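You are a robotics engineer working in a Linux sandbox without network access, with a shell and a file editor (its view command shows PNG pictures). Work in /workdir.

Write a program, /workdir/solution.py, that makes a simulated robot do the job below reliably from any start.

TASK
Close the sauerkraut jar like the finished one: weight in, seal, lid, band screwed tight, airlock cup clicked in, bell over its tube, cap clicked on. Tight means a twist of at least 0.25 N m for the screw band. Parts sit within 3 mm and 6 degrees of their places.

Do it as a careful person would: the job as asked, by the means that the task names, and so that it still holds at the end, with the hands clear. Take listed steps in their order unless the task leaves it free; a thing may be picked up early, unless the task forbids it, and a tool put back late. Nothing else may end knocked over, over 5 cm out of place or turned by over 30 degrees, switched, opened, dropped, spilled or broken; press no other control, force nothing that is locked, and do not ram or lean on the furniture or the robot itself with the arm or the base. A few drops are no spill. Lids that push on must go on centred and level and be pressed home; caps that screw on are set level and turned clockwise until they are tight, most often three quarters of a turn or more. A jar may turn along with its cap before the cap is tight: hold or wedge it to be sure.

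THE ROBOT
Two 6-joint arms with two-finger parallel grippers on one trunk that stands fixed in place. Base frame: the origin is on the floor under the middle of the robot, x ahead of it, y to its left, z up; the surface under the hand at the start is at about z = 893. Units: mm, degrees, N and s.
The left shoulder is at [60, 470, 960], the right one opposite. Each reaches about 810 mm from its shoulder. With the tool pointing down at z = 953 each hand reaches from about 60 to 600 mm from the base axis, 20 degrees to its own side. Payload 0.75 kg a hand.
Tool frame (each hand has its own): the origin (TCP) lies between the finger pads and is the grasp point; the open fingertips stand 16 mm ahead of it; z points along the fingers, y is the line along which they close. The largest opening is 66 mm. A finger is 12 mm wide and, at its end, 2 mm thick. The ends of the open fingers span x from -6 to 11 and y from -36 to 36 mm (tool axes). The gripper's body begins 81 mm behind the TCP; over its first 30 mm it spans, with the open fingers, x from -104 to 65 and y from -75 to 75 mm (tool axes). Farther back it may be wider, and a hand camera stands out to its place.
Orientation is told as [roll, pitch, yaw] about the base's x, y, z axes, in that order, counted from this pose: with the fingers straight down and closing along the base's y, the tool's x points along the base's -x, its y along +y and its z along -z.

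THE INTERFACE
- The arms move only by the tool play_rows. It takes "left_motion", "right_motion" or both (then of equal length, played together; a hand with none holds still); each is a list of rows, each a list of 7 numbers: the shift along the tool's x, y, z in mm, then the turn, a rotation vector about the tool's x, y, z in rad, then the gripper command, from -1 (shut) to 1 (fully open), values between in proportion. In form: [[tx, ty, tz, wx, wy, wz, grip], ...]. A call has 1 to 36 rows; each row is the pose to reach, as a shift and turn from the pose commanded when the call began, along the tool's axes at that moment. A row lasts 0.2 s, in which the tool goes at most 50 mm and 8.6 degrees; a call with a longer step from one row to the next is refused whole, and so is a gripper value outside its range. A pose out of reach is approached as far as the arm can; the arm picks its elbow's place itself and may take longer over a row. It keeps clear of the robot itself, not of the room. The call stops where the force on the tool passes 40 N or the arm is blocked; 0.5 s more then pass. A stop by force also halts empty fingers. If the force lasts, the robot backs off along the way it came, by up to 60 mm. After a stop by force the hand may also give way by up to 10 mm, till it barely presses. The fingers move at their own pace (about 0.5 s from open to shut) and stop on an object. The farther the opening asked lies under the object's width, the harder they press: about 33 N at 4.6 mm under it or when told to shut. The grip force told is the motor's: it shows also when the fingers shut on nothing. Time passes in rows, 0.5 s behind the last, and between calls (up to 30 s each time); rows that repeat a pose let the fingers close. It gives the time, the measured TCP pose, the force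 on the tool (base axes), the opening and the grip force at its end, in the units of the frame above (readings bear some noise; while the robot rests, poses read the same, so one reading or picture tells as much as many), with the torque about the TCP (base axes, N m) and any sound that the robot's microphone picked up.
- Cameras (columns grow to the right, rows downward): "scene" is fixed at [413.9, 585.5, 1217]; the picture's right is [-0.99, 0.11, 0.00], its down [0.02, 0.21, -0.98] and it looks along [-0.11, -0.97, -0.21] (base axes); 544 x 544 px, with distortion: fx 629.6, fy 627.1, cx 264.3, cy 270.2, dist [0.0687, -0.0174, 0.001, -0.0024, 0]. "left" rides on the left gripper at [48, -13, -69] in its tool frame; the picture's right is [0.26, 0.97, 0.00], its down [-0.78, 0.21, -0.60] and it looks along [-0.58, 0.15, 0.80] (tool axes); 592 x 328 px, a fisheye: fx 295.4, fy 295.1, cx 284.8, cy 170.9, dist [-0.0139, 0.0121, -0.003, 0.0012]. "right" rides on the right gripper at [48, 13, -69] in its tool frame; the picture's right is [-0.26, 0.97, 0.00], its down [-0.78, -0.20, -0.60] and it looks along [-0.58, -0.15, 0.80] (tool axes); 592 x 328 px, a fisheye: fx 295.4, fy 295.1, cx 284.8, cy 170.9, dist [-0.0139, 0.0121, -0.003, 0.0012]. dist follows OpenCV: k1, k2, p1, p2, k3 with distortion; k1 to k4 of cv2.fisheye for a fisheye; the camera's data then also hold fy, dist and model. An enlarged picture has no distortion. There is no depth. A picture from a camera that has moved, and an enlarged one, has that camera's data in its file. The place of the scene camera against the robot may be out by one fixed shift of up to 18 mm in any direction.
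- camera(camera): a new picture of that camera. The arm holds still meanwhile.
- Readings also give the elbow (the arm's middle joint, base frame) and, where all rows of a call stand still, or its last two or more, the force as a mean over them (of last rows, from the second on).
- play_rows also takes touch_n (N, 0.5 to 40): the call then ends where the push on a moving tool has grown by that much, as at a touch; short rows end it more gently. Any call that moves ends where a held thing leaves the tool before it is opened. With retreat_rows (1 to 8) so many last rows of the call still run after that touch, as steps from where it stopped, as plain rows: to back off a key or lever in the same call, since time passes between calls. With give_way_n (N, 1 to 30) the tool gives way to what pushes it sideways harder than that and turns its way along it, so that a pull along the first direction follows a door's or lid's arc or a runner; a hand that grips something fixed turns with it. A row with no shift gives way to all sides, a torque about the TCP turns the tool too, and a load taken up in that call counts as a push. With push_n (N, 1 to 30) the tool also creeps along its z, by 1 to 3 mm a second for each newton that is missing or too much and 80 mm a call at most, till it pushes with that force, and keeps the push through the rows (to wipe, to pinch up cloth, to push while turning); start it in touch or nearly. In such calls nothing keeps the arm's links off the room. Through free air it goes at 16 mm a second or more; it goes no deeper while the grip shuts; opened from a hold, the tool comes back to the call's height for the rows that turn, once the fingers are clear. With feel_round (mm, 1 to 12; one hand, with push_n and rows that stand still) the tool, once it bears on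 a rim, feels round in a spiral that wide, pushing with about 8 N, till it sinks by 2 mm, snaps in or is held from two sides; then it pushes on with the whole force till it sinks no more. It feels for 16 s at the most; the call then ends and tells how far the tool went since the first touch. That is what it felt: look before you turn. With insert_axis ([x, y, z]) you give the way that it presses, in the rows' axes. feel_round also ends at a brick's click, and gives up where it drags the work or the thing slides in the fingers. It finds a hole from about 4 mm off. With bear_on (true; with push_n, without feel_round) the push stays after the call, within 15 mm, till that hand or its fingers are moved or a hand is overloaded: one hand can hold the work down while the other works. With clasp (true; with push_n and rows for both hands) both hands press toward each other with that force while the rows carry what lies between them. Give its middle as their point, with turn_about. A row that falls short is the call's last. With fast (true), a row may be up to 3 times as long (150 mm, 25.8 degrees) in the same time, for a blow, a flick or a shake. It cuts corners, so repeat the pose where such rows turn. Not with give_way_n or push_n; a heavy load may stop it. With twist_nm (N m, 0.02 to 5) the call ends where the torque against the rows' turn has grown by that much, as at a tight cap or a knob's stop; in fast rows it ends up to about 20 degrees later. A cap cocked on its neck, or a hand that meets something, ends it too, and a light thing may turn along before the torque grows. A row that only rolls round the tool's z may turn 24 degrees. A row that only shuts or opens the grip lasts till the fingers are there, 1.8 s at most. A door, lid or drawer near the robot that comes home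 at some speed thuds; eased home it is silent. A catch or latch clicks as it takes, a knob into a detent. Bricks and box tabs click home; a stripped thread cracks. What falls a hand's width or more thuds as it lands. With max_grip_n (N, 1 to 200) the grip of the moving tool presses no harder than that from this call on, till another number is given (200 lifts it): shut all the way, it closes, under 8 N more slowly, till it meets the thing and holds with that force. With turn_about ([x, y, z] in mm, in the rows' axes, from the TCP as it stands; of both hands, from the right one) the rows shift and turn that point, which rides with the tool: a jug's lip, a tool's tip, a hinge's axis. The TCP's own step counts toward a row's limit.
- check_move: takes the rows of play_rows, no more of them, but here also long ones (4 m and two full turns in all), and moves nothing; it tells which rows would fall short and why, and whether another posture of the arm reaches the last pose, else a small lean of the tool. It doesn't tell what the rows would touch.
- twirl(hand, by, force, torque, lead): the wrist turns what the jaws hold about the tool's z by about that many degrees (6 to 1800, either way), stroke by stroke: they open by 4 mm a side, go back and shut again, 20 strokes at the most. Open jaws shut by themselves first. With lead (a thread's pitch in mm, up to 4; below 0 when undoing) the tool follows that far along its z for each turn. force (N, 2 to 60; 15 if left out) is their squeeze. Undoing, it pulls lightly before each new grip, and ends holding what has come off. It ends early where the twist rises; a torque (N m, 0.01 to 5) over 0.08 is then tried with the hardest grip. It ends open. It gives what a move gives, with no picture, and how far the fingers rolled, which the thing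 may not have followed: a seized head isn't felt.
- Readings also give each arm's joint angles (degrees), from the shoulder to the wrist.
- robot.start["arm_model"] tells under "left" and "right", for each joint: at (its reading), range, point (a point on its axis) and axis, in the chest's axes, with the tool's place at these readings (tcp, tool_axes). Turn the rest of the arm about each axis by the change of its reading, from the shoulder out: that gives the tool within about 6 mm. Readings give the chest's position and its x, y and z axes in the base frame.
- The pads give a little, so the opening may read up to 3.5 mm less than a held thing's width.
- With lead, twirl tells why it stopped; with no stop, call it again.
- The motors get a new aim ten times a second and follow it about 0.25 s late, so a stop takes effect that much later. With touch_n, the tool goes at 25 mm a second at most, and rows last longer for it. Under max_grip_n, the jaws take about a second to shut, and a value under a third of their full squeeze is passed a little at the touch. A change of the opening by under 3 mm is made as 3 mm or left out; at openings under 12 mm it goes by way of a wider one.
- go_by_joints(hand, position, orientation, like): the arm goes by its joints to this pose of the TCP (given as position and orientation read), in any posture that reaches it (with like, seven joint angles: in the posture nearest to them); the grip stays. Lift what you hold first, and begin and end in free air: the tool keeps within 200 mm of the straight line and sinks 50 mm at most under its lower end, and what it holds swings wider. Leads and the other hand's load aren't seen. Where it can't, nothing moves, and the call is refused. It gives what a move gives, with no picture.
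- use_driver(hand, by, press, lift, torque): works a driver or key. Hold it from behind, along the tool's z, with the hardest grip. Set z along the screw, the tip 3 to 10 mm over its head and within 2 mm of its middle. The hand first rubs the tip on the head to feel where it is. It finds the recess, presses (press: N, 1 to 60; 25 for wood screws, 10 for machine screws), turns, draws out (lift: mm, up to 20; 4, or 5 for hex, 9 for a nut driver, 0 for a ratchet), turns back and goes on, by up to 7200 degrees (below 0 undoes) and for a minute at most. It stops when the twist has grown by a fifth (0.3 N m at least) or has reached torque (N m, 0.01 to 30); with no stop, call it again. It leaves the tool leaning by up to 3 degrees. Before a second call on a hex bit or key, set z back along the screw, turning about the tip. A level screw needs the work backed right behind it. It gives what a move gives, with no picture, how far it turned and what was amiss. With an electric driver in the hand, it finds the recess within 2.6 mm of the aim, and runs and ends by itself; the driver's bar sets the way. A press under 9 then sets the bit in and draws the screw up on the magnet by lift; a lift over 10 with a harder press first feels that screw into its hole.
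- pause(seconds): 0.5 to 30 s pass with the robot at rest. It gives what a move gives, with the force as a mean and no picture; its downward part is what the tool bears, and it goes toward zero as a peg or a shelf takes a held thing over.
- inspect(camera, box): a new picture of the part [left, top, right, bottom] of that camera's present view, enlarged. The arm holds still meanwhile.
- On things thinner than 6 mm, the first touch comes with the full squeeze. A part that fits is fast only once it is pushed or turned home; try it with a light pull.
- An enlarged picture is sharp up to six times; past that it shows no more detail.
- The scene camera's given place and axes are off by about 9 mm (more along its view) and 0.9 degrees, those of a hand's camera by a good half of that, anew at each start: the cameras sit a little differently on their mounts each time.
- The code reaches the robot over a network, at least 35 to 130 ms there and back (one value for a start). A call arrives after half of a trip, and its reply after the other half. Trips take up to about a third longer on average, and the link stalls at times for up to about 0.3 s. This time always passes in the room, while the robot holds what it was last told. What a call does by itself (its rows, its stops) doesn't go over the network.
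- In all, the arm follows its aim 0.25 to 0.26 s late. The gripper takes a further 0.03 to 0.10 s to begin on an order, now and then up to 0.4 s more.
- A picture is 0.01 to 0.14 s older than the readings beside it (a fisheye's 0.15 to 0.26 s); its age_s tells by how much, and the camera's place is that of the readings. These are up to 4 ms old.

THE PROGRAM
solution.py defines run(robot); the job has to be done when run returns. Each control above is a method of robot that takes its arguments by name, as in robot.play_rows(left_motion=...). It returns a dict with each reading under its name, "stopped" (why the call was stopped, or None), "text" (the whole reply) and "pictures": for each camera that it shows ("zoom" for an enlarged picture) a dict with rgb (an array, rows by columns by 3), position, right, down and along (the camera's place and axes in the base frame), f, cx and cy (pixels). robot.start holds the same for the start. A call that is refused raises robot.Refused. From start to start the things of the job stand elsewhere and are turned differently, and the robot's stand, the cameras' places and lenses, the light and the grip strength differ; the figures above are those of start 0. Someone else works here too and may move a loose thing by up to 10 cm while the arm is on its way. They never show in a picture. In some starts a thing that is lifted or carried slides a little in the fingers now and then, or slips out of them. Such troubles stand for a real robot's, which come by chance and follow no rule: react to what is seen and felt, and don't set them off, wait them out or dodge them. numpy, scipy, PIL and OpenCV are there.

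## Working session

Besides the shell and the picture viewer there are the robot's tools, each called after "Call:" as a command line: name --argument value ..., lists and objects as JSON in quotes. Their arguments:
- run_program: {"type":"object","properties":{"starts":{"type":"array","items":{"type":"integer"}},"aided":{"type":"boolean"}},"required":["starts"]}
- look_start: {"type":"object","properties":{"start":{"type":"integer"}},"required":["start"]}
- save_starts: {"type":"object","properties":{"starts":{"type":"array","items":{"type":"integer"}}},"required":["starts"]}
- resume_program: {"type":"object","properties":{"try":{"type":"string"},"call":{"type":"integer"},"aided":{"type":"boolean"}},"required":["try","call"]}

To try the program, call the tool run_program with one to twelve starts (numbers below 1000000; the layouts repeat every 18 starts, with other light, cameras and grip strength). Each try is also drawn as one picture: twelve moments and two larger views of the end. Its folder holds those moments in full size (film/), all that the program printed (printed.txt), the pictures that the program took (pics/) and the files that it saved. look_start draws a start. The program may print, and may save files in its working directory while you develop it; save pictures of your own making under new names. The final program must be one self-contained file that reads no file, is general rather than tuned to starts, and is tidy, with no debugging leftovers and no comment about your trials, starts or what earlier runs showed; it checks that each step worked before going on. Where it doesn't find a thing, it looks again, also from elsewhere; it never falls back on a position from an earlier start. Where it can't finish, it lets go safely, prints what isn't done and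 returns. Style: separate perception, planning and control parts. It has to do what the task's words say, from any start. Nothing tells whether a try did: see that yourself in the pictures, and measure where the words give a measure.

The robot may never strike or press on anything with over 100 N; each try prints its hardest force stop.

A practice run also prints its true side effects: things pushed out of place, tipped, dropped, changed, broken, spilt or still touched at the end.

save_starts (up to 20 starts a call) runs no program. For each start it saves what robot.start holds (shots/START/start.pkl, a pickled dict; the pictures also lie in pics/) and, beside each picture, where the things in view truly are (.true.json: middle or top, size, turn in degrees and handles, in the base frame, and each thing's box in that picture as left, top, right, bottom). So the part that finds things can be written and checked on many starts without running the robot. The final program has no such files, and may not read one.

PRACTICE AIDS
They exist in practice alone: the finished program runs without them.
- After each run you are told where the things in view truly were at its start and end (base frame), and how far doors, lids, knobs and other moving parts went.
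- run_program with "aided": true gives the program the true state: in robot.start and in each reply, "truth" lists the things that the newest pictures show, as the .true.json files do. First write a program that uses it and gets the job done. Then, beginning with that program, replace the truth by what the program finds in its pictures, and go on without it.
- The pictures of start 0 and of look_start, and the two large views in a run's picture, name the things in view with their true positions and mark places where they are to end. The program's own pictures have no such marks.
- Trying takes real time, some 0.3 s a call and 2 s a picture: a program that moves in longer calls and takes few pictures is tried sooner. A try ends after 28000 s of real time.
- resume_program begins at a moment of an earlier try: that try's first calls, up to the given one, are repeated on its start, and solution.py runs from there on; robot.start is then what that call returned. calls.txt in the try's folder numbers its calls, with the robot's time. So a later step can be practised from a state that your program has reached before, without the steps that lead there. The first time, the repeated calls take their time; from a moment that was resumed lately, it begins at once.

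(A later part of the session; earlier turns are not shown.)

```bash
cd /workdir; cat src/e_control.py; cat lib/exp.py lib/rec.py
```

```text
# ================================================================ control

class Slack:
    """How far each joint stays behind its command: a sag, plus friction against its last motion."""
    FRICTION = np.array([0.2, 0.65, 0.5, 0.25, 0.33, 0.25])

    def __init__(self):
        self.state = np.c_[np.zeros(6), self.FRICTION]
        self.cov = np.array([np.diag([0.4, 0.3 * f]) ** 2 for f in self.FRICTION])

    def doubt(self, degrees):
        self.cov[:, 0, 0] += degrees ** 2

    def learn(self, lag, ways, moved):
        """Take in the lag after a move; only joints that slid tell anything."""
        for i in np.flatnonzero(ways * moved > 0.12):
            rate = np.array([1.0, ways[i]])
            gain = self.cov[i] @ rate / (rate @ self.cov[i] @ rate + 0.11 ** 2)
            self.state[i] += gain * (lag[i] - rate @ self.state[i])
            self.cov[i] -= np.outer(gain, rate @ self.cov[i])
        self.state[:, 1] = np.clip(self.state[:, 1], 0.3 * self.FRICTION, 2 * self.FRICTION)

    def lead(self, ways):
        return self.state[:, 0] + ways * self.state[:, 1]


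class Link:
    """The robot's controls, with a count of the snaps that its microphone has heard."""

    def __init__(self, robot):
        self.robot, self.start, self.snaps = robot, robot.start, 0

    def call(self, control, **arguments):
        reply = getattr(self.robot, control)(**arguments)
        self.snaps += any(line.startswith("heard") and ("snap" in line or "click" in line) for line in reply["text"].splitlines())
        return reply


class Arm:
    """Moves one arm in true (calibrated) coordinates."""
    ROWS = 36
    STIFFNESS = np.array([43.0, 255.0, 230.0, 40.0, 55.0, 10.0])  # N m per radian

    def __init__(self, link, hand):
        self.link, self.hand, self.reply = link, hand, link.start
        self.kinematics = Kinematics(link.start, hand)
        self.camera = Camera(link.start, hand, self.kinematics)
        self.command, self.slack, self.adrift = read_pose(link.start, hand), Slack(), False
        self.opening, self.load, self.held, self.grasp, self.origin = FULL_OPENING, None, None, None, None
        self.side = 1 if hand == "left" else -1

    def reading(self, name):
        return self.reply[f"{self.hand}_{name}"]

    @property
    def angles(self):
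        return self.kinematics.solve(read_pose(self.reply, self.hand))[0] + self.camera.offsets

    @property
    def pose(self):
        return self.kinematics.pose(self.angles)

    @property
    def width(self):
        return self.reading("grip_width")

    def send(self, poses, **options):
        """Play poses of the robot's own reckoning as rows. Returns why it stopped, or None."""
        grip = float(np.clip(2 * self.opening / FULL_OPENING - 1, -1, 1))
        for first in range(0, len(poses), self.ROWS):
            part, back = poses[first:first + self.ROWS], self.command.inverse()
            rows = [[*step.p.tolist(), *turn_of(step.R).tolist(), grip] for step in (back @ pose for pose in part)]
            self.reply = self.link.call("play_rows", **{self.hand + "_motion": rows}, **options)
            self.command = part[-1]
            if self.reply["stopped"]:
                # The robot's aim is now somewhere near the place it has got to; the next free move tells where.
                self.command, self.adrift = read_pose(self.reply, self.hand), True
                return self.reply["stopped"]
        return None

    def follow(self, path, rest=True, **options):
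        """Go through a list of joint angles, leading each joint by its slack. Returns why it stopped, or None."""
        start = last = self.angles
        ways, turned_at, aims = np.zeros(6), start.copy(), []
        for angles in path:
            new = np.where(np.abs(angles - last) > 0.03, np.sign(angles - last), ways)
            turned_at = np.where(new != ways, last, turned_at)
            last = np.where(np.abs(angles - last) > 0.03, angles, last)
            ways = new
            aims.append(angles - self.camera.offsets + self.slack.lead(ways))
        lead = self.slack.lead(ways)
        if rest:
            aims += [aims[-1], aims[-1], path[-1] - self.camera.offsets + self.slack.lead(0.3 * ways)]
        poses = [self.command]
        for aim in aims:
            poses += steps(poses[-1], self.kinematics.pose(aim), 45, 8)
        stopped = self.send(poses[1:], **options)
        self.slack.doubt(min(0.3, 0.02 + 0.01 * np.abs(self.angles - start).max()))
        distance, angle = self.pose.gap(self.kinematics.pose(path[-1]))
        if not stopped and (distance > 25 or angle > 10):
            self.command, self.adrift = read_pose(self.reply, self.hand), True
            return "off its course"
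        if self.adrift and not stopped and not self.load and self.opening > self.width - 1:
            self.command = self.kinematics.pose(self.angles - self.camera.offsets + self.slack.lead(0.3 * ways))
            self.adrift = False
        elif not stopped and not self.adrift:
            self.slack.learn(path[-1] + lead - self.angles, ways, self.angles - turned_at)
        return stopped

    def slide(self, *goals, speed=20, **options):
        """Go straight to each of these poses, by at most speed mm a row."""
        poses = [self.pose]
        for goal in goals:
            poses += steps(poses[-1], goal, speed, min(6, 0.6 * speed))
        return self.follow([self.kinematics.solve(pose)[0] for pose in poses[1:]], **options)

    def settle(self, goal, point=FINGERTIPS, tolerance=0.7, tries=5):
        """Nudge the joints till a point of the tool is where the goal has it. Returns the miss (mm)."""
        for attempt in range(tries + 1):
            pose = self.pose
            miss = np.r_[goal.apply(point) - pose.apply(point), np.degrees(turn_of(goal.R @ pose.R.T))]
            if attempt == tries or np.linalg.norm(miss[:3]) < tolerance and np.linalg.norm(miss[3:]) < 1.5:
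                return float(np.linalg.norm(miss[:3]))
            change = joint_nudge(self.kinematics.rates(self.angles, point), miss)
            before = self.angles
            self.follow([before + change])
            stuck = (change != 0) & ((self.angles - before) * np.sign(change) < 0.06)
            self.slack.state[stuck, 0] += 0.1 * np.sign(change[stuck])

    def bear(self, rest, force, point, rows=4):
        """From a command at rest, wind up the joints' springs so that a point of the tool bears with a force."""
        torques = np.degrees(self.kinematics.rates(self.angles, point)[:3].T @ force) / 1000
        start, goal = self.kinematics.solve(self.command)[0], self.kinematics.solve(rest)[0] + np.degrees(torques / self.STIFFNESS)
        rows = max(rows, int(np.abs(goal - start).max() / 3))
        return self.send([self.kinematics.pose(start + (goal - start) * k / rows) for k in range(1, rows + 1)])

    def roll(self, degrees, step, lead=0.0, **options):
        """Turn the tool about itself, clockwise as seen from behind, and follow a thread with this lead (mm)."""
        turns = np.linspace(0, degrees, int(np.ceil(abs(degrees) / step)) + 1)[1:]
        return self.send([self.command @ Pose((0, 0, lead * by / 360), spin(UP, by)) for by in turns], **options)

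    def grip(self, opening, **options):
        self.opening = opening
        self.send([self.command] * 2, **options)

    def look(self, points):
        """An enlarged picture of the space round these points."""
        picture = self.link.call("inspect", camera=self.hand, box=self.camera.box(self.pose, points))["pictures"]["zoom"]
        return self.camera.view(picture, self.width, self.load)

    def look_at(self, body, margin):
        return self.look(body.middle() + (body.hull() - body.middle()) * (1.1 + margin / body.radius))

    def look_round(self):
        """The camera's whole picture."""
        picture = self.link.call("camera", camera=self.hand)["pictures"][self.hand]
        view = self.camera.view(picture, self.width, self.load, WideView)
        cast = view.cast()
        if cast is not None:
            self.camera.casts.append(cast)
            view.white = self.camera.white()
        return view


def steps(start, goal, shift, angle):
    """Evenly spaced poses from one pose to another, the first left out."""
    distance, turned = start.gap(goal)
    count = int(max(1, np.ceil(distance / shift), np.ceil(turned / angle)))
    return [start.toward(goal, k / count) for k in range(1, count + 1)]


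def joint_nudge(rates, miss):
    """Small joint changes that take out a miss, by as few joints as will do: each one that moves adds its own error."""
    weights = np.array([1, 1, 1, 0.5, 0.5, 0.5])
    rates, miss = rates * weights[:, None], miss * weights
    best = (miss @ miss, np.zeros(6))
    for code in range(1, 64):
        used = [i for i in range(6) if code >> i & 1]
        change = np.zeros(6)
        change[used] = np.linalg.solve(rates[:, used].T @ rates[:, used] + 0.05 * np.eye(len(used)), rates[:, used].T @ miss)
        cost = np.sum((rates @ change - miss) ** 2) + 0.08 ** 2 * np.sum(rates[:, used] ** 2)
        if cost < best[0]:
            best = (cost, change)
    return best[1]
import prog
from truth import *
from rec import Rec
import os,traceback,time
def overlay(view,b,others=(),label=''):
    im=view.rgb[...,::-1].copy(); o=Outline(view,b,others)
    if len(o.points):
        off,tr=find_edges(view,o,3)
        for p,bd,f,t in zip(o.pixels,o.border,off,tr):
            c=((0,255,0) if bd else (255,255,0)) if abs(f)<1.5 and t>0.2 else (255,0,255)
            cv2.circle(im,(int(p[0]*16),int(p[1]*16)),24,c,-1,cv2.LINE_AA,4)
    cv2.putText(im,label,(4,30),0,1,(0,0,0),5);cv2.putText(im,label,(4,30),0,1,(255,255,255),2); return im
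def hook(R):
    prog.trace=R.p; os.makedirs('ov',exist_ok=True)
    def show(view,b,others,label):
        n=len(R.log)-1+R.base
        cv2.imwrite('ov/%03d_%s.jpg'%(n,label.replace(' ','_')),overlay(view,b,others,'%d %s %.2f'%(n,label,b.support)),[1,80])
    prog.show=show
    def milestone(J,k):
        checkpoint(R,J,k); truths(R,J)
    prog.milestone=milestone
def truths(R,J,final=False):
    R.p('TIME',J.arms[0].reply['time_s'],J.arms[1].reply['time_s'],'wall',time.time()-R.t0,'cpu',time.process_time(),'table',J.scene.table)
    if 'sauerkraut jar' not in R.truth: return
    for m,t in R.truth.items():
        n=NAMES.get(m)
        if n in J.bodies and (R.first or n=='jar'):
            b=J.bodies[n]; R.p('  ERR',n,(b.point(t['size'][2]/2)-t['centre']),b.axis,'tilt',t['tilt'])
    R.first=False
    tr(R,*(list(J.scene.fitted)[-1:] if not final else J.scene.fitted))
def checkpoint(R,J,tag):
    J.link.robot=None
    pickle.dump((J,len(R.log)-1+R.base,R.truth),open(f'ck_{tag}.pkl','wb'))
    J.link.robot=R
    R.p('CHECKPOINT',tag,len(R.log)-1+R.base)
def restore(robot,path):
    R=Rec(robot); J,R.base,R.truth=pickle.load(open('/workdir/runs/'+path,'rb')); hook(R); R.first=False
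    J.link.robot=R
    for a in J.arms:
        old=a.pose; a.send([a.command]); g=old.gap(a.pose); R.p('restore gap',a.hand,g)
        if g[0]>4 or g[1]>2: a.command=a.kinematics.pose(a.angles-a.camera.offsets+a.slack.lead(np.zeros(6)))
    return R,J
def tr(R,*names):
    inv={v:k for k,v in NAMES.items()}; j=R.truth['sauerkraut jar']
    for n in names:
        t=R.truth.get(inv[n])
        if t: R.p('  TRUE',n,np.array(t['centre'][:2])-(j['centre'][:2] if n!='jar' else 0.),'z',np.array(t['foot_top_z'])-893,'tilt',t['tilt'],'yaw',t['yaw'])
def odd(r): return [l for l in r['text'].split('\n') if not l.startswith(('left','right','chest','time_s'))]
def main(robot,ck=None,first=0,last=99):
    if ck: R,J=restore(robot,ck)
    else: R=Rec(robot); hook(R); J=Job(R)
    prog.print=lambda *a:R.p('PRINT',*a)
    try:
        undone=J.run(first,last); J.clear_away(); R.p('UNDONE',undone); print('undone',undone); truths(R,J,True)
    except Exception:
        R.p(traceback.format_exc()); print(traceback.format_exc()[-600:])
    R.save()
import pickle,time,numpy as np,cv2
class Rec:
    """dev wrapper: logs calls"""
    def __init__(s,robot):
        s.r=robot; s.start=robot.start; s.Refused=robot.Refused; s.log=[('start',{},robot.start)]; s.truth={}; s.base=0; s.f=open('out.txt','w'); s.note(robot.start); s.t0=time.time(); s.first=True
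    def note(s,r):
        for t in r.get('truth',[]) or []: s.truth[t['name']]=t
    def __getattr__(s,name):
        if name.startswith('__'): raise AttributeError(name)
        def f(**kw):
            t=time.time(); r=getattr(s.r,name)(**kw); r['wall']=(t,time.time()); s.note(r)
            q=dict(r)
            if q.get('pictures'): q['pictures']={k:{**p,'rgb':None,'jpg':cv2.imencode('.jpg',np.asarray(p['rgb'],np.uint8),[1,97,cv2.IMWRITE_JPEG_SAMPLING_FACTOR,cv2.IMWRITE_JPEG_SAMPLING_FACTOR_444])[1]} for k,p in q['pictures'].items()}
            s.log.append((name,kw,q))
            o=[l for l in r['text'].split('\n') if l.startswith(('heard',))]
            if o or r['stopped']: s.p('EVENT',name,o,r['stopped'])
            return r
        return f
    def p(s,*a):
        print(f'[{len(s.log)-1+s.base}]',*[np.round(x,2) if isinstance(x,(np.ndarray,float,np.floating)) else x for x in a],file=s.f,flush=True)
    def save(s): pickle.dump(s.log,open('log.pkl','wb'))
np.set_printoptions(suppress=True,linewidth=170)
```

```bash
cd /workdir; cat src/f_task.py
```

```text
# ================================================================ the job

class Trouble(Exception):
    """A step did not go as planned."""


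def trace(*words):
    pass


def show(view, fit, others, label):
    pass


def milestone(job, label):
    pass


class Hands:
    """The two arms at work on the scene: finding, taking and moving things."""
    TABLE = 893.0

    def __init__(self, robot):
        self.link = Link(robot)
        self.arms = [Arm(self.link, hand) for hand in ("left", "right")]
        self.scene = Scene([arm.camera for arm in self.arms], self.TABLE)
        self.space, self.bodies = Space(self.scene), self.scene.bodies
        self.last_seen = {}

    # ------------------------------------------------------------ getting about

    def check_move(self, arm, stopped):
        """Deal with a move that ended early."""
        if stopped and arm.load:
            arm.grip(arm.opening)
            if arm.width < 0.5 * arm.grasp.hold.width:
                self.lose(arm.held, arm.load.carried(arm.pose))
                arm.load = None
                arm.grip(FULL_OPENING, max_grip_n=200)
                raise Trouble("the %s slipped out of the fingers" % arm.held)
        if stopped:
            raise Trouble("the %s arm was %s" % (arm.hand, stopped))

    def travel(self, arm, goal):
        route = plan_route(self.space, arm.kinematics, arm.angles, arm.kinematics.solve(goal)[0], arm.width, arm.load)
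        if route is None:
            raise Trouble("there is no free way for the %s arm" % arm.hand)
        self.check_move(arm, arm.follow(route))

    def slide(self, arm, *goals, speed):
        self.check_move(arm, arm.slide(*goals, speed=speed))

    def park(self, arm):
        home = Pose(arm.kinematics.shoulder + (170, -70 * arm.side, 200), tool_axes(-20 * arm.side, 0))
        if arm.pose.gap(home)[0] > 30:
            self.travel(arm, home)

    def take_over(self, arm):
        """Clear the other arm out of this one's way."""
        for other in self.arms:
            if other is not arm:
                self.park(other)

    # ------------------------------------------------------------ finding things

    def survey(self):
        """Find all things, get to know the arms' errors on them, and map the rest of the table."""
        views = [view for arm in self.arms for view in self.tour(arm, measuring=True)]
        views = [view.camera.locate(view) for view in views]
        for name in PATCHES:
            if name not in self.bodies and not self.examine(name, views) and name in (*SEATS, "jar"):
                self.search(name)
        self.space.set_map(map_table(views, Space.CELLS, Space.HEIGHTS, self.scene.table, list(self.bodies.values())))

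    def tour(self, arm, measuring=False):
        """Wide views of the table from above."""
        self.take_over(arm)
        views = []
        for pose in survey_poses(arm):
            self.travel(arm, pose)
            views.append(arm.look_round())
            if measuring:
                self.calibrate_mount(arm, views[-1])
                for name in PATCHES:
                    if name != "cup":
                        self.sight(arm, name, [view.camera.locate(view) for view in views])
        return views

    def calibrate_mount(self, arm, view):
        """Find where the camera sits from the fingertips, if they stand out against what is behind them."""
        behind = view.read(view.likeness("table"), view.tool.apply([[(3, y, 26) for y in range(-20, 21, 5)]]))
        if arm.camera.mount_support < 0.8 and behind.mean() > 0.5:
            shots = []
            for opening in (18.0, 42.0, FULL_OPENING):
                arm.grip(opening)
                tips = np.concatenate(both_fingers(box_points((-16, 16), (0, 14), (8, 16)), opening))
                shots.append((arm.look(arm.pose.apply(tips)), arm.width))
            mount, support = fit_mount(shots, arm.camera.nominal)
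            trace("mount", arm.hand, mount.p - arm.camera.nominal.p, support)
            if support > max(0.45, arm.camera.mount_support):
                arm.camera.fitted, arm.camera.mount_support = mount, support

    def sight(self, arm, name, views):
        """Measure a standing thing that the last of these wide views shows."""
        scene, leeway = self.scene, self.scene.leeway(arm.camera)
        guesses = [self.bodies[name]] if name in self.bodies else [
            Body(SHAPES[name], (*place[:2], scene.table)) for place in scene.candidates(views, name, Space.CELLS)[:2]]
        for guess in guesses:
            if scene.in_sight(views[-1], name, guess) and (name not in ("stand", "finished jar") or name not in self.bodies):
                view = arm.look_at(guess, leeway)
                fit = scene.measure(view, name, guess, leeway + 5)
                trace("sight", arm.hand, name, fit.base, fit.support, fit.score, fit.seen, scene.on_table(view, fit))
                if scene.on_table(view, fit):
                    scene.record(name, view, fit)
                    return

    def examine(self, name, views):
        """Look closely at the places where these wide views suggest a thing; True once it is found."""
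        for place in self.scene.candidates(views, name, Space.CELLS)[:4]:
            for arm, pose in plan_overlooks(self.space, self.arms, place)[:2]:
                self.take_over(arm)
                self.travel(arm, pose)
                view = arm.look_at(Body(self.scene.shapes[name], (*place[:2], self.scene.table)), 35)
                fit = self.scene.identify(view, name, place)
                trace("examine", arm.hand, name, place, fit.base, fit.axis, fit.support, fit.score, fit.seen)
                if self.scene.on_table(view, fit):
                    self.scene.record(name, view, fit)
                    return True
        return False

    def lose(self, name, body):
        self.scene.forget(name)
        self.last_seen[name] = body.middle()

    def search(self, name):
        """Make sure that a thing's place is known: look round where it was last, then over the whole table."""
        if name in self.bodies:
            return
        if name in self.last_seen:
            views = []
            for arm, pose in plan_overlooks(self.space, self.arms, np.r_[self.last_seen[name][:2], self.scene.table + 20])[:2]:
                self.take_over(arm)
                self.travel(arm, pose)
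                views.append(arm.look_round())
            if self.examine(name, views):
                return
        if not self.examine(name, [view for arm in self.arms for view in self.tour(arm)]):
            raise Trouble("the %s is nowhere to be seen" % name)

    def aim(self, arm, name, spread=3.0, before=None):
        """Where a thing lies as this arm sees it now; before is where it saw it from near by."""
        known = self.bodies[name]
        guess = (before or known).upper_part()
        for margin in (spread, 30):
            view = arm.look_at(guess, margin)
            fit = self.scene.measure(view, name, guess, margin)
            trace("aim", name, fit.pivot() - guess.pivot(), "tilt", angle_between(fit.axis, guess.axis),
                  "sup", fit.support, fit.score, fit.seen, np.sqrt(np.diag(fit.cov)[:3]))
            if fit.good(0.45 if margin < 30 else 0.55) and abs(fit.pivot()[2] - guess.pivot()[2]) < 8:
                self.scene.record(name, view, fit)
                if np.linalg.norm(self.bodies[name].pivot() - known.pivot()) > 15:
                    raise Trouble("the %s has been moved" % name)
                return self.scene.local(before or self.bodies[name], view, fit)
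        if presence(view, guess, self.scene.hiders(view, name, guess)) < 0.5:
            self.lose(name, known)
            raise Trouble("the %s is not where it was" % name)
        return before or known

    def check_load(self, arm):
        """Measure how the part sits in the fingers; returns it as it stands in the room."""
        view = arm.look_at(arm.load.carried(arm.pose), 6)
        guess, others = arm.load.carried(view.tool), [view.fingers]
        doubt = Doubt((3, 0.7, 3), (2, 6, 2), view.tool.R)
        fit = best_fit(view, guess, doubt, others, thorough=arm.held == "cup")
        if not fit.good():
            doubt = Doubt((8, 1, 8), (3, 15, 3), view.tool.R)
            turned = (guess.carried(Pose().turned(spin(view.tool.R[:, 1], by), view.tool.apply(PAD))) for by in (0, -15, 15))
            fit = max((best_fit(view, guess, doubt, others, acquire(view, start, others, 12)[1]) for start in turned),
                      key=lambda entry: entry.score)
        show(view, fit, others, "held " + arm.held)
        trace("load", arm.held, view.tool.R.T @ (fit.middle() - guess.middle()), "turned", angle_between(fit.axis, guess.axis),
              "sup", fit.support, fit.score, fit.seen, np.sqrt(np.diag(fit.cov)[:3]), np.degrees(np.sqrt(np.diag(fit.cov)[3:])), "w", arm.width)
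        if fit.good():
            arm.load = fit.carried(view.tool.inverse())
        self.check_move(arm, arm.width < 0.5 * arm.grasp.hold.width and "empty")
        return arm.load.carried(arm.pose)

    # ------------------------------------------------------------ taking and putting down

    def pick(self, name, grasp):
        arm, hold = grasp.arm, grasp.hold
        self.take_over(arm)
        arm.grip(FULL_OPENING, max_grip_n=200)
        self.travel(arm, stand_off(grasp.pose(self.bodies[name])))
        body = self.aim(arm, name, 8)
        arm.opening = max(hold.opening, CLOSE_OPENING)
        self.slide(arm, stand_off(grasp.pose(body), CLOSE_OFF), speed=12)
        body = self.aim(arm, name)
        pose = grasp.pose(body)
        arm.grip(hold.opening)
        arm.settle(stand_off(pose, CLOSE_OFF), tolerance=1.0)
        self.slide(arm, pose, speed=5)
        miss = arm.settle(pose)
        arm.grip(0, max_grip_n=hold.squeeze)
        trace("grip", miss, arm.width, arm.reading("finger_force"))
        if miss > 4 or not hold.width - 5.5 < arm.width < hold.width + 3:
            self.let_go(arm, hold.opening)
            raise Trouble("the fingers did not get hold of the %s" % name)
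        arm.load, arm.held, arm.grasp, arm.origin = body.carried(arm.pose.inverse()), name, grasp, arm.pose
        self.scene.forget(name)
        self.slide(arm, arm.pose.shifted(20 * UP), speed=8)
        self.check_load(arm)

    def let_go(self, arm, opening):
        """Open the fingers a little, draw back, and open them fully."""
        pose, arm.load = arm.pose, None
        arm.grip(min(opening, FULL_OPENING), max_grip_n=200)
        self.slide(arm, stand_off(pose), speed=8)
        arm.grip(FULL_OPENING)

    def put_down(self, arm, pose):
        """Lay the load on the table, with the tool near this pose."""
        def laid():
            held = arm.load.carried(pose)
            level_pose = pose.turned(shortest_turn(held.axis, held.axis * (1, 1, 0) if held.lies() else UP), held.middle())
            return level_pose.shifted((self.scene.table + 0.5 - arm.load.carried(level_pose).hull(24)[:, 2].min()) * UP)

        self.travel(arm, laid().shifted(20 * UP))
        self.check_load(arm)
        self.slide(arm, laid(), speed=5)
        arm.settle(laid(), arm.load.middle(), tolerance=1.0)
        self.bodies[arm.held] = arm.load.carried(laid())
        self.let_go(arm, arm.grasp.hold.opening)


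class Job(Hands):
    """The steps of closing the jar."""
    TRIES = 7
    TIGHT, PITCH = 0.35, 3.5
    RELEASE = 8.0

    def __init__(self, robot):
        super().__init__(robot)
        self.snaps, self.screwed = {}, 0.0

    def steps(self):
        return [("survey of the table", self.survey), ("weight in", self.put_on, "weight"),
                ("seal on", self.put_on, "seal"), ("seal down", self.press_level, "seal"),
                ("lid on", self.put_on, "lid"), ("lid down", self.press_level, "lid"),
                ("band on", self.put_on, "band"), ("band screwed tight", self.screw_band),
                ("cup in", self.put_on, "cup"), ("cup clicked in", self.press_home, "cup"),
                ("bell over the tube", self.put_on, "bell"),
                ("cap on", self.put_on, "cap"), ("cap clicked on", self.press_home, "cap")]

    def run(self, first=0, last=99):
        """Do the steps in turn; returns the names of those that are not done."""
        steps = self.steps()
        for k, step in list(enumerate(steps))[first:last]:
            if not self.persist(*step):
                return [title for title, *_ in steps[k:]]
            milestone(self, k + 1)
        return []

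    def persist(self, title, step, *arguments):
        for _ in range(self.TRIES):
            try:
                step(*arguments)
                return True
            except Trouble as trouble:
                print("%s: %s" % (title, trouble))
        return False

    def clear_away(self):
        """Put down whatever is held and take both hands out of the way."""
        for arm in sorted(self.arms, key=lambda arm: arm.load is None):
            if arm.load:
                self.persist("putting down", lambda: arm.load and self.put_down(arm, arm.origin))
            self.persist("parking", lambda: self.park(arm))

    # ------------------------------------------------------------ setting parts on

    def put_on(self, name):
        self.search("jar")
        arm = next((arm for arm in self.arms if arm.load), None) or self.fetch(name)
        self.snaps[name] = self.link.snaps
        self.check_seat(arm, name, self.set_on(arm, name))

    def press_level(self, name):
        """Push a snug part down if it has not dropped into its seat by itself."""
        if self.scene.fitted[name] > SEATS[name] + 1.5:
            self.press(name, 20)
        if self.scene.fitted[name] > SEATS[name] + 2.5:
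            raise Trouble("the %s does not go down" % name)

    def fetch(self, name):
        """Get a part into a hand that can set it on the jar; an awkwardly placed one is shifted first."""
        self.search(name)
        grasps = plan_grasps(self.space, self.arms, name, True)
        if not grasps or grasps[0][0] > 32:
            for cost, grasp, pose in plan_stagings(self.space, self.arms, name)[:1]:
                trace("staging", name, cost, grasps[:1] and grasps[0][0], grasp.arm.hand, angle_between(pose.R[:, 2], -UP), pose.p)
                if not grasps or cost + 6 < grasps[0][0]:
                    self.pick(name, grasp)
                    self.put_down(grasp.arm, pose)
                    self.aim(grasp.arm, name, 8)
                    grasps = plan_grasps(self.space, self.arms, name, True)
        if not grasps:
            raise Trouble("there is no way to take the %s" % name)
        cost, grasp = grasps[0]
        trace("grasp", name, cost, grasp.arm.hand, angle_between(grasp.relative.R[:, 2], -UP))
        self.pick(name, grasp)
        return grasp.arm

    def set_on(self, arm, name):
        """Lower the held part onto the jar and let it go there; returns the jar as the arm saw it last."""
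        settings = plan_settings(self.space, arm.kinematics, arm.load, arm.pose.R, arm.width)
        if not settings:
            self.put_down(arm, arm.origin)
            raise Trouble("the %s can't be brought to the jar in this grip" % name)
        axes, jar = settings[0][1], self.bodies["jar"]
        self.take_over(arm)
        self.travel(arm, plan_lookout(self.space, arm, axes))
        jar = self.aim(arm, "jar", 8)
        self.travel(arm, load_pose(arm.load, axes, jar.point(jar.height + 20)))
        self.check_load(arm)
        self.slide(arm, load_pose(arm.load, axes, jar.point(jar.height + 7)), speed=6)
        jar = self.aim(arm, "jar", before=jar)
        self.check_load(arm)
        arm.settle(load_pose(arm.load, axes, jar.point(jar.height + 4)), arm.load.base, tolerance=0.5)
        height = release_height(jar, arm.load, axes, arm.width + self.RELEASE, RESTS[name])
        goal = load_pose(arm.load, axes, jar.point(height))
        self.slide(arm, goal, speed=3)
        arm.settle(goal, arm.load.base, tolerance=0.8 if name == "bell" else 1.5, tries=3)
        offset = self.check_load(arm).base - jar.point(height)
        trace("lowered", name, height, offset)
        if offset[2] > 3.5:
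            self.slide(arm, load_pose(arm.load, axes, jar.point(jar.height + 28)), speed=6)
            raise Trouble("the %s caught on the rim" % name)
        self.let_go(arm, arm.width + self.RELEASE)
        return jar

    def check_seat(self, arm, name, jar):
        """See that a part lies in its place on the jar."""
        guess = Body(SUNK_BELL if name == "bell" else SHAPES[name], jar.point(self.scene.fitted.get(name, RESTS[name])))
        view = arm.look_at(guess, 8)
        fit = self.scene.measure(view, name, guess, 3)
        if not fit.good():
            fit = self.scene.measure(view, name, guess, 15)
        offset = fit.base - jar.point(SEATS[name])
        trace("seat", name, offset, angle_between(fit.axis, UP), fit.support, fit.score, fit.seen)
        self.scene.add_to_jar(name, SEATS[name] + max(offset[2], 0) if name in ("seal", "lid") and fit.good() else RESTS[name])

    # ------------------------------------------------------------ screwing

    def screw_band(self):
        """One hand holds the jar by its neck while the other turns the band."""
        self.search("jar")
        plans = plan_screwing(self.space, self.arms)
        if not plans:
            raise Trouble("there is no place to screw the band on")
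        cost, turner, holder, there, (axes, axes_there, height) = plans[0]
        trace("screwing", cost, turner.hand, there.base - self.bodies["jar"].base, angle_between(axes[:, 2], -UP), height)
        self.take_over(holder)
        self.travel(holder, stand_off(holding_pose(self.bodies["jar"], axes)))
        jar = self.aim(holder, "jar", 8)
        try:
            self.take_neck(holder, holding_pose(jar, axes))
            if height:
                self.carry_jar(holder, jar, holding_pose(there, axes_there), height)
            tool = holder.pose
            with self.space.supposing(holder=cylinder(tool.p, 110, 90, 300, -tool.R[:, 2])):
                self.travel(turner, turning_pose(turner.kinematics, self.bodies["jar"], RESTS["band"] + 35))
            self.turn_band(turner)
        finally:
            self.let_go(holder, FULL_OPENING)
        self.scene.add_to_jar("band", SEATS["band"])

    def take_neck(self, arm, pose):
        self.slide(arm, pose, speed=8)
        arm.settle(pose, PAD, tolerance=1.0)
        arm.grip(0, max_grip_n=NECK_HOLD.squeeze)
        trace("neck", arm.width, arm.reading("finger_force"))
        if abs(arm.width - NECK_HOLD.width + 1) > 3.5:
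            raise Trouble("the fingers did not get hold of the jar")

    def carry_jar(self, arm, jar, goal, height):
        """Carry the held jar low over the table, let it stand by itself, and take it again."""
        start = arm.pose
        carried = jar.carried(start.inverse())
        self.lose("jar", jar)
        first, last = carry_poses(start, goal, height)
        self.slide(arm, first, speed=6)
        arm.settle(first, PAD, tolerance=2.0)
        self.slide(arm, last, speed=12)
        self.slide(arm, goal, speed=4)
        arm.settle(goal, PAD, tolerance=1.0)
        self.bodies["jar"] = Body(jar.shapes, (*carried.carried(arm.pose).base[:2], self.scene.table))
        arm.grip(FULL_OPENING)
        self.take_neck(arm, holding_pose(self.bodies["jar"], goal.R))

    def turn_band(self, arm):
        """From above the band: take it and turn it, stroke by stroke, till it is tight."""
        jar = self.aim(arm, "jar", 10)
        self.slide(arm, turning_pose(arm.kinematics, jar, RESTS["band"] + 22), speed=8)
        jar = self.aim(arm, "jar")
        pose, axis = turning_pose(arm.kinematics, jar, RESTS["band"]), np.array([0, 0, 16.0])
        arm.settle(pose.shifted(20 * UP), axis, tolerance=0.5)
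        try:
            self.slide(arm, pose, speed=5)
            if arm.settle(pose, axis) > 4:
                raise Trouble("the fingers did not get down round the band")
            self.tighten(arm)
        finally:
            arm.grip(FULL_OPENING, max_grip_n=200)
            arm.slide(arm.pose.shifted(35 * UP), speed=8)
            self.park(arm)

    def tighten(self, arm):
        """Turn till the twist holds against a second, slow try."""
        turned, stroke, resisted = 0.0, 0.0, False
        arm.grip(0, max_grip_n=30)
        while turned < 1100:
            if stroke > 2 * ROLL_LIMIT - 24:
                arm.grip(FULL_OPENING, max_grip_n=200)
                arm.roll(-stroke, 20)
                arm.grip(0, max_grip_n=30)
                stroke = 0.0
            if abs(arm.width - STANDING_HOLDS["band"].width + 1.5) > 3:
                raise Trouble("the fingers did not get hold of the band")
            before = arm.angles[5]
            stopped = arm.roll(*((24, 2) if resisted else (min(2 * ROLL_LIMIT - stroke, 160), 6)), self.PITCH, twist_nm=self.TIGHT)
            gained = (before - arm.angles[5]) * arm.side
            turned, stroke = turned + gained, stroke + gained
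            trace("turned", turned, gained, stopped, arm.width, arm.reading("wrist_torque"), arm.pose.p)
            if stopped and resisted and gained < 10:
                return
            resisted = bool(stopped)
        raise Trouble("the band does not get tight")

    # ------------------------------------------------------------ pressing

    def press_home(self, name):
        """Press a part on the jar, harder and harder till it snaps home."""
        if self.link.snaps == self.snaps[name]:
            self.press(name, 36)
        if self.link.snaps == self.snaps[name]:
            raise Trouble("the %s did not click" % name)
        self.scene.add_to_jar(name, SEATS[name])

    def press(self, name, limit):
        """Press on a part with the fingertips, with up to this force (N), or till it snaps."""
        self.search("jar")
        plans = plan_pressing(self.space, self.arms)
        if not plans:
            raise Trouble("there is no way to press on the %s" % name)
        (_, arm, axes), jar, (height, opening) = plans[0], self.bodies["jar"], PRESSES[name]
        trace("pressing", arm.hand, angle_between(axes[:, 2], -UP))
        tip, snaps = lowest_tip(axes), self.link.snaps
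        self.take_over(arm)
        self.travel(arm, pressing_pose(axes, jar.point(jar.height + 22)))
        jar = self.aim(arm, "jar", 8)
        self.slide(arm, pressing_pose(axes, jar.point(jar.height + 5)), speed=8)
        jar = self.aim(arm, "jar", before=jar)
        over, touch = (pressing_pose(axes, jar.point(z)) for z in (jar.height + 5, self.scene.fitted[name] + height))
        arm.grip(opening, max_grip_n=200)
        arm.settle(over, tip, tolerance=0.5)
        self.slide(arm, touch, speed=3)
        arm.settle(touch, tip, tolerance=1.0, tries=2)
        rest, stopped = arm.command, None
        for force in range(4, limit + 1, 4):
            stopped = arm.bear(rest, -force * UP, tip)
            drift = arm.pose.apply(tip) - touch.apply(tip)
            trace("press", name, force, drift, arm.reading("contact_force"), stopped)
            if stopped or self.link.snaps > snaps or np.hypot(*drift[:2]) > 8:
                break
        if not stopped:
            arm.bear(rest, 0 * UP, tip)
        self.slide(arm, over.shifted(18 * UP), speed=6)
        arm.grip(FULL_OPENING)
        self.check_seat(arm, name, jar)


def run(robot):
    job = Job(robot)
    undone = job.run()
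    job.clear_away()
    print("Not done: " + ", ".join(undone) if undone else "The jar is closed.")
```

```bash
cd /workdir; cat dg.py; cut -c1-210 runs/031_start8/out.txt | sed -n '/CHECKPOINT 11/,$p' | head -70
```

```text
"""digest of runs: dg.py NNN [starts]"""
import sys,glob,re
for d in sorted(glob.glob('/workdir/runs/'+sys.argv[1]+'_*'),key=lambda d:int(d.split('start')[1])):
    if sys.argv[2:] and d.split('start')[1] not in sys.argv[2:]: continue
    try: L=open(d+'/out.txt').read().split('\n')
    except OSError: continue
    print('=====',d.split('/')[-1]); end=False; o=[]
    for l in L:
        l=re.sub(r' +',' ',l).replace('[ ','[').replace(' ]',']').replace('the commanded pose is now the measured one','')
        if 'UNDONE' in l: end=True
        if end:
            if 'TRUE' in l: o.append(re.sub(r'.*TRUE ','',l).split(' yaw')[0].replace('.',''))
            elif 'UNDONE' in l or 'TIME' in l: print(l[:150])
            continue
        m=re.search(r'sup ([\d.]+)',l)
        show=bool(re.search('PRINT|Error|File|staging|screwing|examine.*(?<!cup)XXX',l)) or ('EVENT' in l and 'snap' not in l and 'torque grew' not in l)
        if m and float(m.group(1))<0.45 and not (' aim jar' in l and ' 0.0 0 ' in l): show=True
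        if ' load ' in l or ' aim ' in l:
            v=[float(x) for x in re.search(r'\[([^\]]*)\]',l[l.index(' '):]).group(1).split()]; t=float(re.search(r'(?:turned|tilt) ([\d.]+)',l).group(1))
            if max(map(abs,v))>(2.5 if ' load ' in l else 4) or t>5: show=True
        if ' grip ' in l and float(l.split()[2])>2: show=True
        if ' seat ' in l:
            v=[float(x) for x in re.search(r'\[([^\]]*)\]',l[l.index(' '):]).group(1).split()]; w=l.split(']')[-1].split()
            if max(abs(v[0]),abs(v[1]))>2.2 or float(w[0])>4 or float(w[1])<.55: show=True
        if ' mount ' in l and float(l.split()[-1])<.7: show=True
        if show: print(l[:170])
    print(' | '.join(o))
[422] CHECKPOINT 11 422
[422] TIME 641.0 476.9 wall 737.31 cpu 78.5 table 892.26
[422]   ERR jar [-2.76 -4.77 -0.38] [0. 0. 1.] tilt 0
[422]   TRUE bell [ 0. -1.] z [153. 184.] tilt 0 yaw -158.0
[422] grasp cap 13.0 left 42.0
[425] aim cap [-1.17 -0.19  1.27] tilt 0.5 sup 0.93 0.71 167 [0.27 0.1  0.15]
[427] aim cap [-0.44  0.55  1.05] tilt 0.44 sup 0.91 0.69 207 [0.18 0.06 0.1 ]
[437] grip 1.16 39.0 12.4
[439] load cap [-0.13 -0.81 -0.38] turned 0.69 sup 0.93 0.68 165 [0.22 0.07 0.11] [0.22 0.22] w 39.0
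[441] aim jar [ 0.35 -0.58 -0.73] tilt 0.34 sup 0.99 0.75 106 [0.19 0.15 0.17]
[443] load cap [ 0.02 -0.06 -0.33] turned 0.06 sup 0.92 0.68 168 [0.22 0.14 0.12] [0.23 0.22] w 39.0
[445] aim jar [ 1.01 -0.47 -0.58] tilt 0.9 sup 0.85 0.35 122 [0.18 0.13 0.17]
[446] load cap [-0.01 -0.02  0.02] turned 0.08 sup 0.88 0.64 167 [0.24 0.14 0.13] [0.26 0.24] w 39.0
[456] load cap [-1.21  0.2  -0.41] turned 13.75 sup 0.56 0.45 165 [0.56 0.3  0.19] [0.21 0.22] w 39.0
[456] lowered cap 186.8 [-1.12  1.09  5.6 ]
[457] PRINT cap on: the cap caught on the rim
[459] aim jar [-0.01 -2.39  0.55] tilt 0.59 sup 0.81 0.49 135 [0.11 0.32 0.13]
[461] load cap [ 1.82 -0.62 -1.79] turned 8.2 sup 0.82 0.82 148 [0.18 0.25 0.15] [0.18 0.5 ] w 39.0
[463] aim jar [0.02 0.34 0.2 ] tilt 0.4 sup 0.83 0.73 129 [0.11 0.27 0.06]
[464] load cap [-0.02 -0.08 -0.21] turned 0.39 sup 0.85 0.85 142 [0.21 0.29 0.16] [0.57 0.21] w 39.0
[471] load cap [0.33 0.04 0.59] turned 2.36 sup 0.82 0.82 141 [0.21 0.28 0.16] [0.21 0.56] w 38.9
[471] lowered cap 186.8 [0.47 0.14 7.98]
[472] PRINT cap on: the cap caught on the rim
[474] aim jar [-0.39  0.42  0.62] tilt 0.25 sup 0.93 0.75 107 [0.14 0.37 0.09]
[476] load cap [-0.08  0.   -0.01] turned 0.24 sup 0.83 0.83 138 [0.21 0.28 0.15] [0.19 0.53] w 38.9
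[478] aim jar [ 0.34 -1.83 -0.53] tilt 0.37 sup 0.69 0.64 126 [0.11 0.29 0.06]
[479] load cap [-0.03 -0.05 -0.07] turned 0.2 sup 0.79 0.79 141 [0.21 0.3  0.15] [0.51 0.2 ] w 38.9
[489] load cap [-0.16  0.03 -0.07] turned 5.15 sup 0.43 0.53 161 [0.25 0.34 0.11] [0.21 0.39] w 39.0
[489] lowered cap 186.8 [ 0.58 -1.09  7.64]
[490] PRINT cap on: the cap caught on the rim
[492] aim jar [-0.83  0.55  0.23] tilt 0.23 sup 0.93 0.73 106 [0.14 0.37 0.1 ]
[494] load cap [-0.26  0.07 -0.04] turned 4.99 sup 0.74 0.7 161 [0.25 0.36 0.03] [0.16 0.14] w 39.0
[496] aim jar [ 0.87 -1.68  0.03] tilt 0.13 sup 0.74 0.62 118 [0.16 0.39 0.05]
[497] load cap [ 0.04 -0.03 -0.05] turned 0.03 sup 0.74 0.68 161 [0.26 0.37 0.05] [0.15 0.16] w 39.0
[504] load cap [-1.11  0.46  0.46] turned 17.47 sup 0.53 0.66 154 [0.13 0.23 0.1 ] [0.25 0.34] w 39.0
[504] lowered cap 186.8 [-0.97  0.72  4.93]
[505] PRINT cap on: the cap caught on the rim
[507] aim jar [ 0.9  -0.11  0.26] tilt 0.3 sup 0.86 0.59 88 [0.25 0.27 0.07]
[509] load cap [-0.24  0.11  0.1 ] turned 0.31 sup 0.67 0.76 157 [0.16 0.25 0.13] [0.27 0.17] w 39.0
[511] aim jar [-0.47  0.14  0.86] tilt 0.84 sup 0.86 0.67 81 [0.12 0.34 0.16]
[512] load cap [ 0.47 -0.25 -0.41] turned 0.65 sup 0.53 0.64 159 [0.22 0.29 0.19] [0.29 0.3 ] w 39.0
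[518] load cap [-0.31  0.21  0.59] turned 1.89 sup 0.56 0.62 156 [0.17 0.25 0.17] [0.34 0.33] w 39.0
[518] lowered cap 186.8 [-0.02 -0.76  6.63]
[519] PRINT cap on: the cap caught on the rim
[521] aim jar [ 0.56 -0.1   0.29] tilt 0.3 sup 0.9 0.6 91 [0.23 0.24 0.08]
[523] load cap [-0.23  0.09 -0.13] turned 1.47 sup 0.62 0.72 157 [0.17 0.25 0.14] [0.28 0.17] w 39.0
[525] aim jar [-0.39  0.35  0.43] tilt 0.6 sup 0.93 0.66 77 [0.12 0.33 0.15]
[526] load cap [ 0.4  -0.2  -0.29] turned 0.67 sup 0.58 0.69 160 [0.19 0.26 0.18] [0.27 0.31] w 39.0
[533] load cap [-0.46  0.12  0.17] turned 4.41 sup 0.45 0.6 155 [0.15 0.22 0.18] [0.31 0.39] w 39.1
[533] lowered cap 186.8 [0.01 0.16 6.24]
[534] PRINT cap on: the cap caught on the rim
[536] aim jar [-0.17  0.71  0.53] tilt 0.05 sup 0.96 0.69 77 [0.32 0.42 0.12]
[538] load cap [-0.01  0.02  0.1 ] turned 3.47 sup 0.82 0.87 156 [0.1  0.18 0.1 ] [0.21 0.23] w 39.1
[540] aim jar [ 0.05 -0.11  0.17] tilt 0.57 sup 0.96 0.74 72 [0.13 0.31 0.24]
[541] load cap [ 0.01 -0.01  0.01] turned 0.07 sup 0.61 0.71 157 [0.13 0.2  0.15] [0.3  0.33] w 39.1
[551] load cap [-0.05  0.03  0.03] turned 0.66 sup 0.56 0.67 158 [0.14 0.2  0.18] [0.32 0.4 ] w 39.1
[551] lowered cap 186.8 [0.29 0.81 6.7 ]
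[552] PRINT cap on: the cap caught on the rim
[552] PRINT putting down: there is no free way for the left arm
[552] PRINT putting down: there is no free way for the left arm
[552] PRINT putting down: there is no free way for the left arm
[552] PRINT putting down: there is no free way for the left arm
[552] PRINT putting down: there is no free way for the left arm
[552] PRINT putting down: there is no free way for the left arm
[552] PRINT putting down: there is no free way for the left arm
[553] UNDONE ['cap on', 'cap clicked on']
[553] TIME 816.4 476.9 wall 1000.68 cpu 96.05 table 891.24
[553]   ERR jar [-1.09 -5.75 -1.09] [0. 0. 1.] tilt 0
[553]   TRUE weight [0. 2.] z [ 90. 116.] tilt 0 yaw -178.0
[553]   TRUE seal [0. 0.] z [118. 127.] tilt 0 yaw -44.0
```

```bash
cd /workdir; cut -c1-210 runs/031_start10/out.txt | sed -n '/CHECKPOINT 6/,$p' | head -60; ls runs/031_start10/ov | tail -30
```

```text
[220] CHECKPOINT 6 220
[220] TIME 302.1 220.3 wall 333.91 cpu 43.34 table 892.88
[220]   ERR jar [-2.57 -2.02  0.56] [0. 0. 1.] tilt 0
[220]   TRUE lid [ 0. -1.] z [122. 145.] tilt 0 yaw 166.0
[220] grasp band 7.58 right 30.0
[224] aim band [ 1.46 -0.81 -0.22] tilt 0.13 sup 0.83 0.9 272 [0.13 0.09 0.09]
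[226] aim band [ 1.21 -0.73 -0.41] tilt 0.17 sup 0.79 0.86 304 [0.09 0.07 0.07]
[236] grip 0.65 61.3 22.8
[238] load band [-0.33  0.   -0.08] turned 0.18 sup 0.81 0.88 229 [0.11 0.09 0.08] [0.13 0.14] w 61.3
[240] aim jar [-0.38 -0.52 -1.12] tilt 0.51 sup 0.74 0.81 176 [0.13 0.05 0.19]
[242] load band [-0.06  0.01  0.07] turned 0.02 sup 0.78 0.87 229 [0.1  0.1  0.08] [0.13 0.13] w 61.3
[244] aim jar [ 0.02 -0.02  1.09] tilt 0.18 sup 0.74 0.7 146 [0.09 0.11 0.29]
[245] load band [0.   0.   0.01] turned 0.01 sup 0.78 0.87 231 [0.1  0.1  0.08] [0.13 0.13] w 61.3
[254] load band [ 0.03  0.   -0.06] turned 0.05 sup 0.72 0.76 231 [0.1  0.1  0.08] [0.15 0.14] w 61.3
[254] lowered band 119.74 [-0.32 -0.75  0.77]
[258] seat band [ 5.48  5.35 -7.69] 1.17 0.27 0.29 147
[258] CHECKPOINT 7 258
[258] TIME 307.2 357.5 wall 388.85 cpu 47.67 table 892.78
[258]   ERR jar [-2.04  2.41  0.17] [0. 0. 1.] tilt 0
[258]   TRUE band [4. 6.] z [102. 158.] tilt 29 yaw 158.0
[258] screwing 32.17 left [-43.46  21.09   0.11] 90.0 14.0
[260] aim jar [ 4.53 -0.6  14.19] tilt 0.43 sup 0.04 0.17 177 [0.58 0.32 0.51]
[261] aim jar [ 3.63 -0.61 12.88] tilt 0.57 sup 0.09 0.22 103 [1.03 0.57 0.93]
[261] PRINT band screwed tight: the jar is not where it was
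[268] examine left jar [387.5   32.5  947.78] [395.42  26.11 896.7 ] [-0.01 -0.    1.  ] 0.52 0.41 96
[271] examine left jar [387.5   32.5  947.78] [396.34  23.11 890.77] [0. 0. 1.] 0.66 0.44 76
[271] screwing 33.93 left [-64.46  28.07   0.21] 90.0 14.0
[275] aim jar [-3.33  0.1  -2.88] tilt 0.34 sup 0.19 0.11 196 [0.35 0.14 0.33]
[276] aim jar [10.58 -6.57 18.43] tilt 0.19 sup 0.05 0.18 102 [1.87 0.66 1.57]
[276] PRINT band screwed tight: the jar is not where it was
[283] examine left jar [387.5   22.5  947.77] [389.54  24.2  897.59] [-0.    0.01  1.  ] 0.5 0.43 98
[286] examine left jar [387.5   22.5  947.77] [391.03  23.8  893.13] [0. 0. 1.] 0.68 0.4 77
[286] screwing 33.54 left [-58.87  28.66  -0.04] 90.0 14.0
[290] aim jar [ 6.5  -3.48  9.55] tilt 0.91 sup 0.13 0.12 179 [0.61 0.27 0.55]
[291] aim jar [ 0.49  0.88 -2.49] tilt 0.35 sup 0.29 0.15 115 [0.72 0.29 0.6 ]
[291] PRINT band screwed tight: the jar is not where it was
[298] examine left jar [382.5   27.5  947.77] [385.7   22.26 892.61] [ 0. -0.  1.] 0.6 0.39 96
[298] screwing 33.23 left [-53.45  30.68   0.02] 90.0 14.0
[302] aim jar [  3.18 -10.89   1.77] tilt 0.72 sup 0.13 0.11 190 [0.59 0.27 0.51]
[303] aim jar [16.13 -1.87 13.83] tilt 0.04 sup 0.23 0.12 101 [1.37 0.69 1.17]
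[303] PRINT band screwed tight: the jar is not where it was
[310] examine left jar [422.5   -2.5  947.77] [425.38  -4.21 891.16] [-0.  0.  1.] 0.07 0.28 96
[313] examine right jar [422.5   -2.5  947.77] [420.57  -0.8  894.22] [ 0.   -0.01  1.  ] 0.39 0.35 78
[345] examine right jar [422.5   -2.5  947.77] [419.18  -3.63 899.09] [-0.01 -0.    1.  ] 0.45 0.36 100
[348] examine left jar [422.5   -2.5  947.77] [420.65  -8.87 885.77] [-0.  0.  1.] 0.41 0.33 75
[348] PRINT band screwed tight: the jar is nowhere to be seen
[356] examine left jar [417.5   12.5  947.77] [418.16  -2.51 892.09] [0. 0. 1.] 0.37 0.29 91
[359] examine right jar [417.5   12.5  947.77] [419.91  -2.63 896.13] [-0. -0.  1.] 0.39 0.33 80
[391] examine right jar [422.5   -2.5  947.77] [418.4   -3.94 898.66] [-0. -0.  1.] 0.44 0.38 101
[394] examine left jar [422.5   -2.5  947.77] [419.65  -2.   894.48] [-0.  0.  1.] 0.55 0.34 78
[394] PRINT band screwed tight: the jar is nowhere to be seen
[402] examine left jar [417.5   12.5  947.77] [425.03  -4.47 892.15] [-0.    0.01  1.  ] 0.11 0.29 89
[405] examine right jar [417.5   12.5  947.77] [420.01  -2.15 895.65] [ 0. -0.  1.] 0.4 0.34 80
[437] examine right jar [422.5   -2.5  947.77] [419.05  -3.21 899.07] [-0.01  0.    1.  ] 0.46 0.37 102
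[440] examine left jar [422.5   -2.5  947.77] [419.62  -1.92 895.  ] [-0.  0.  1.] 0.51 0.32 78
[440] PRINT band screwed tight: the jar is nowhere to be seen
[441] UNDONE ['band screwed tight', 'cup in', 'cup clicked in', 'bell over the tube', 'cap on', 'cap clicked on']
[441] TIME 840.4 829.4 wall 765.13 cpu 107.06 table 892.77
[441]   TRUE weight [0. 1.] z [ 90. 116.] tilt 0 yaw -33.0
[441]   TRUE seal [0. 0.] z [118. 127.] tilt 0 yaw -26.0
242_held_band.jpg
244_jar.jpg
245_held_band.jpg
254_held_band.jpg
258_band.jpg
260_jar.jpg
261_jar.jpg
268_jar.jpg
271_jar.jpg
275_jar.jpg
276_jar.jpg
283_jar.jpg
286_jar.jpg
290_jar.jpg
291_jar.jpg
298_jar.jpg
302_jar.jpg
303_jar.jpg
310_jar.jpg
313_jar.jpg
345_jar.jpg
348_jar.jpg
356_jar.jpg
359_jar.jpg
391_jar.jpg
394_jar.jpg
402_jar.jpg
405_jar.jpg
437_jar.jpg
440_jar.jpg
```

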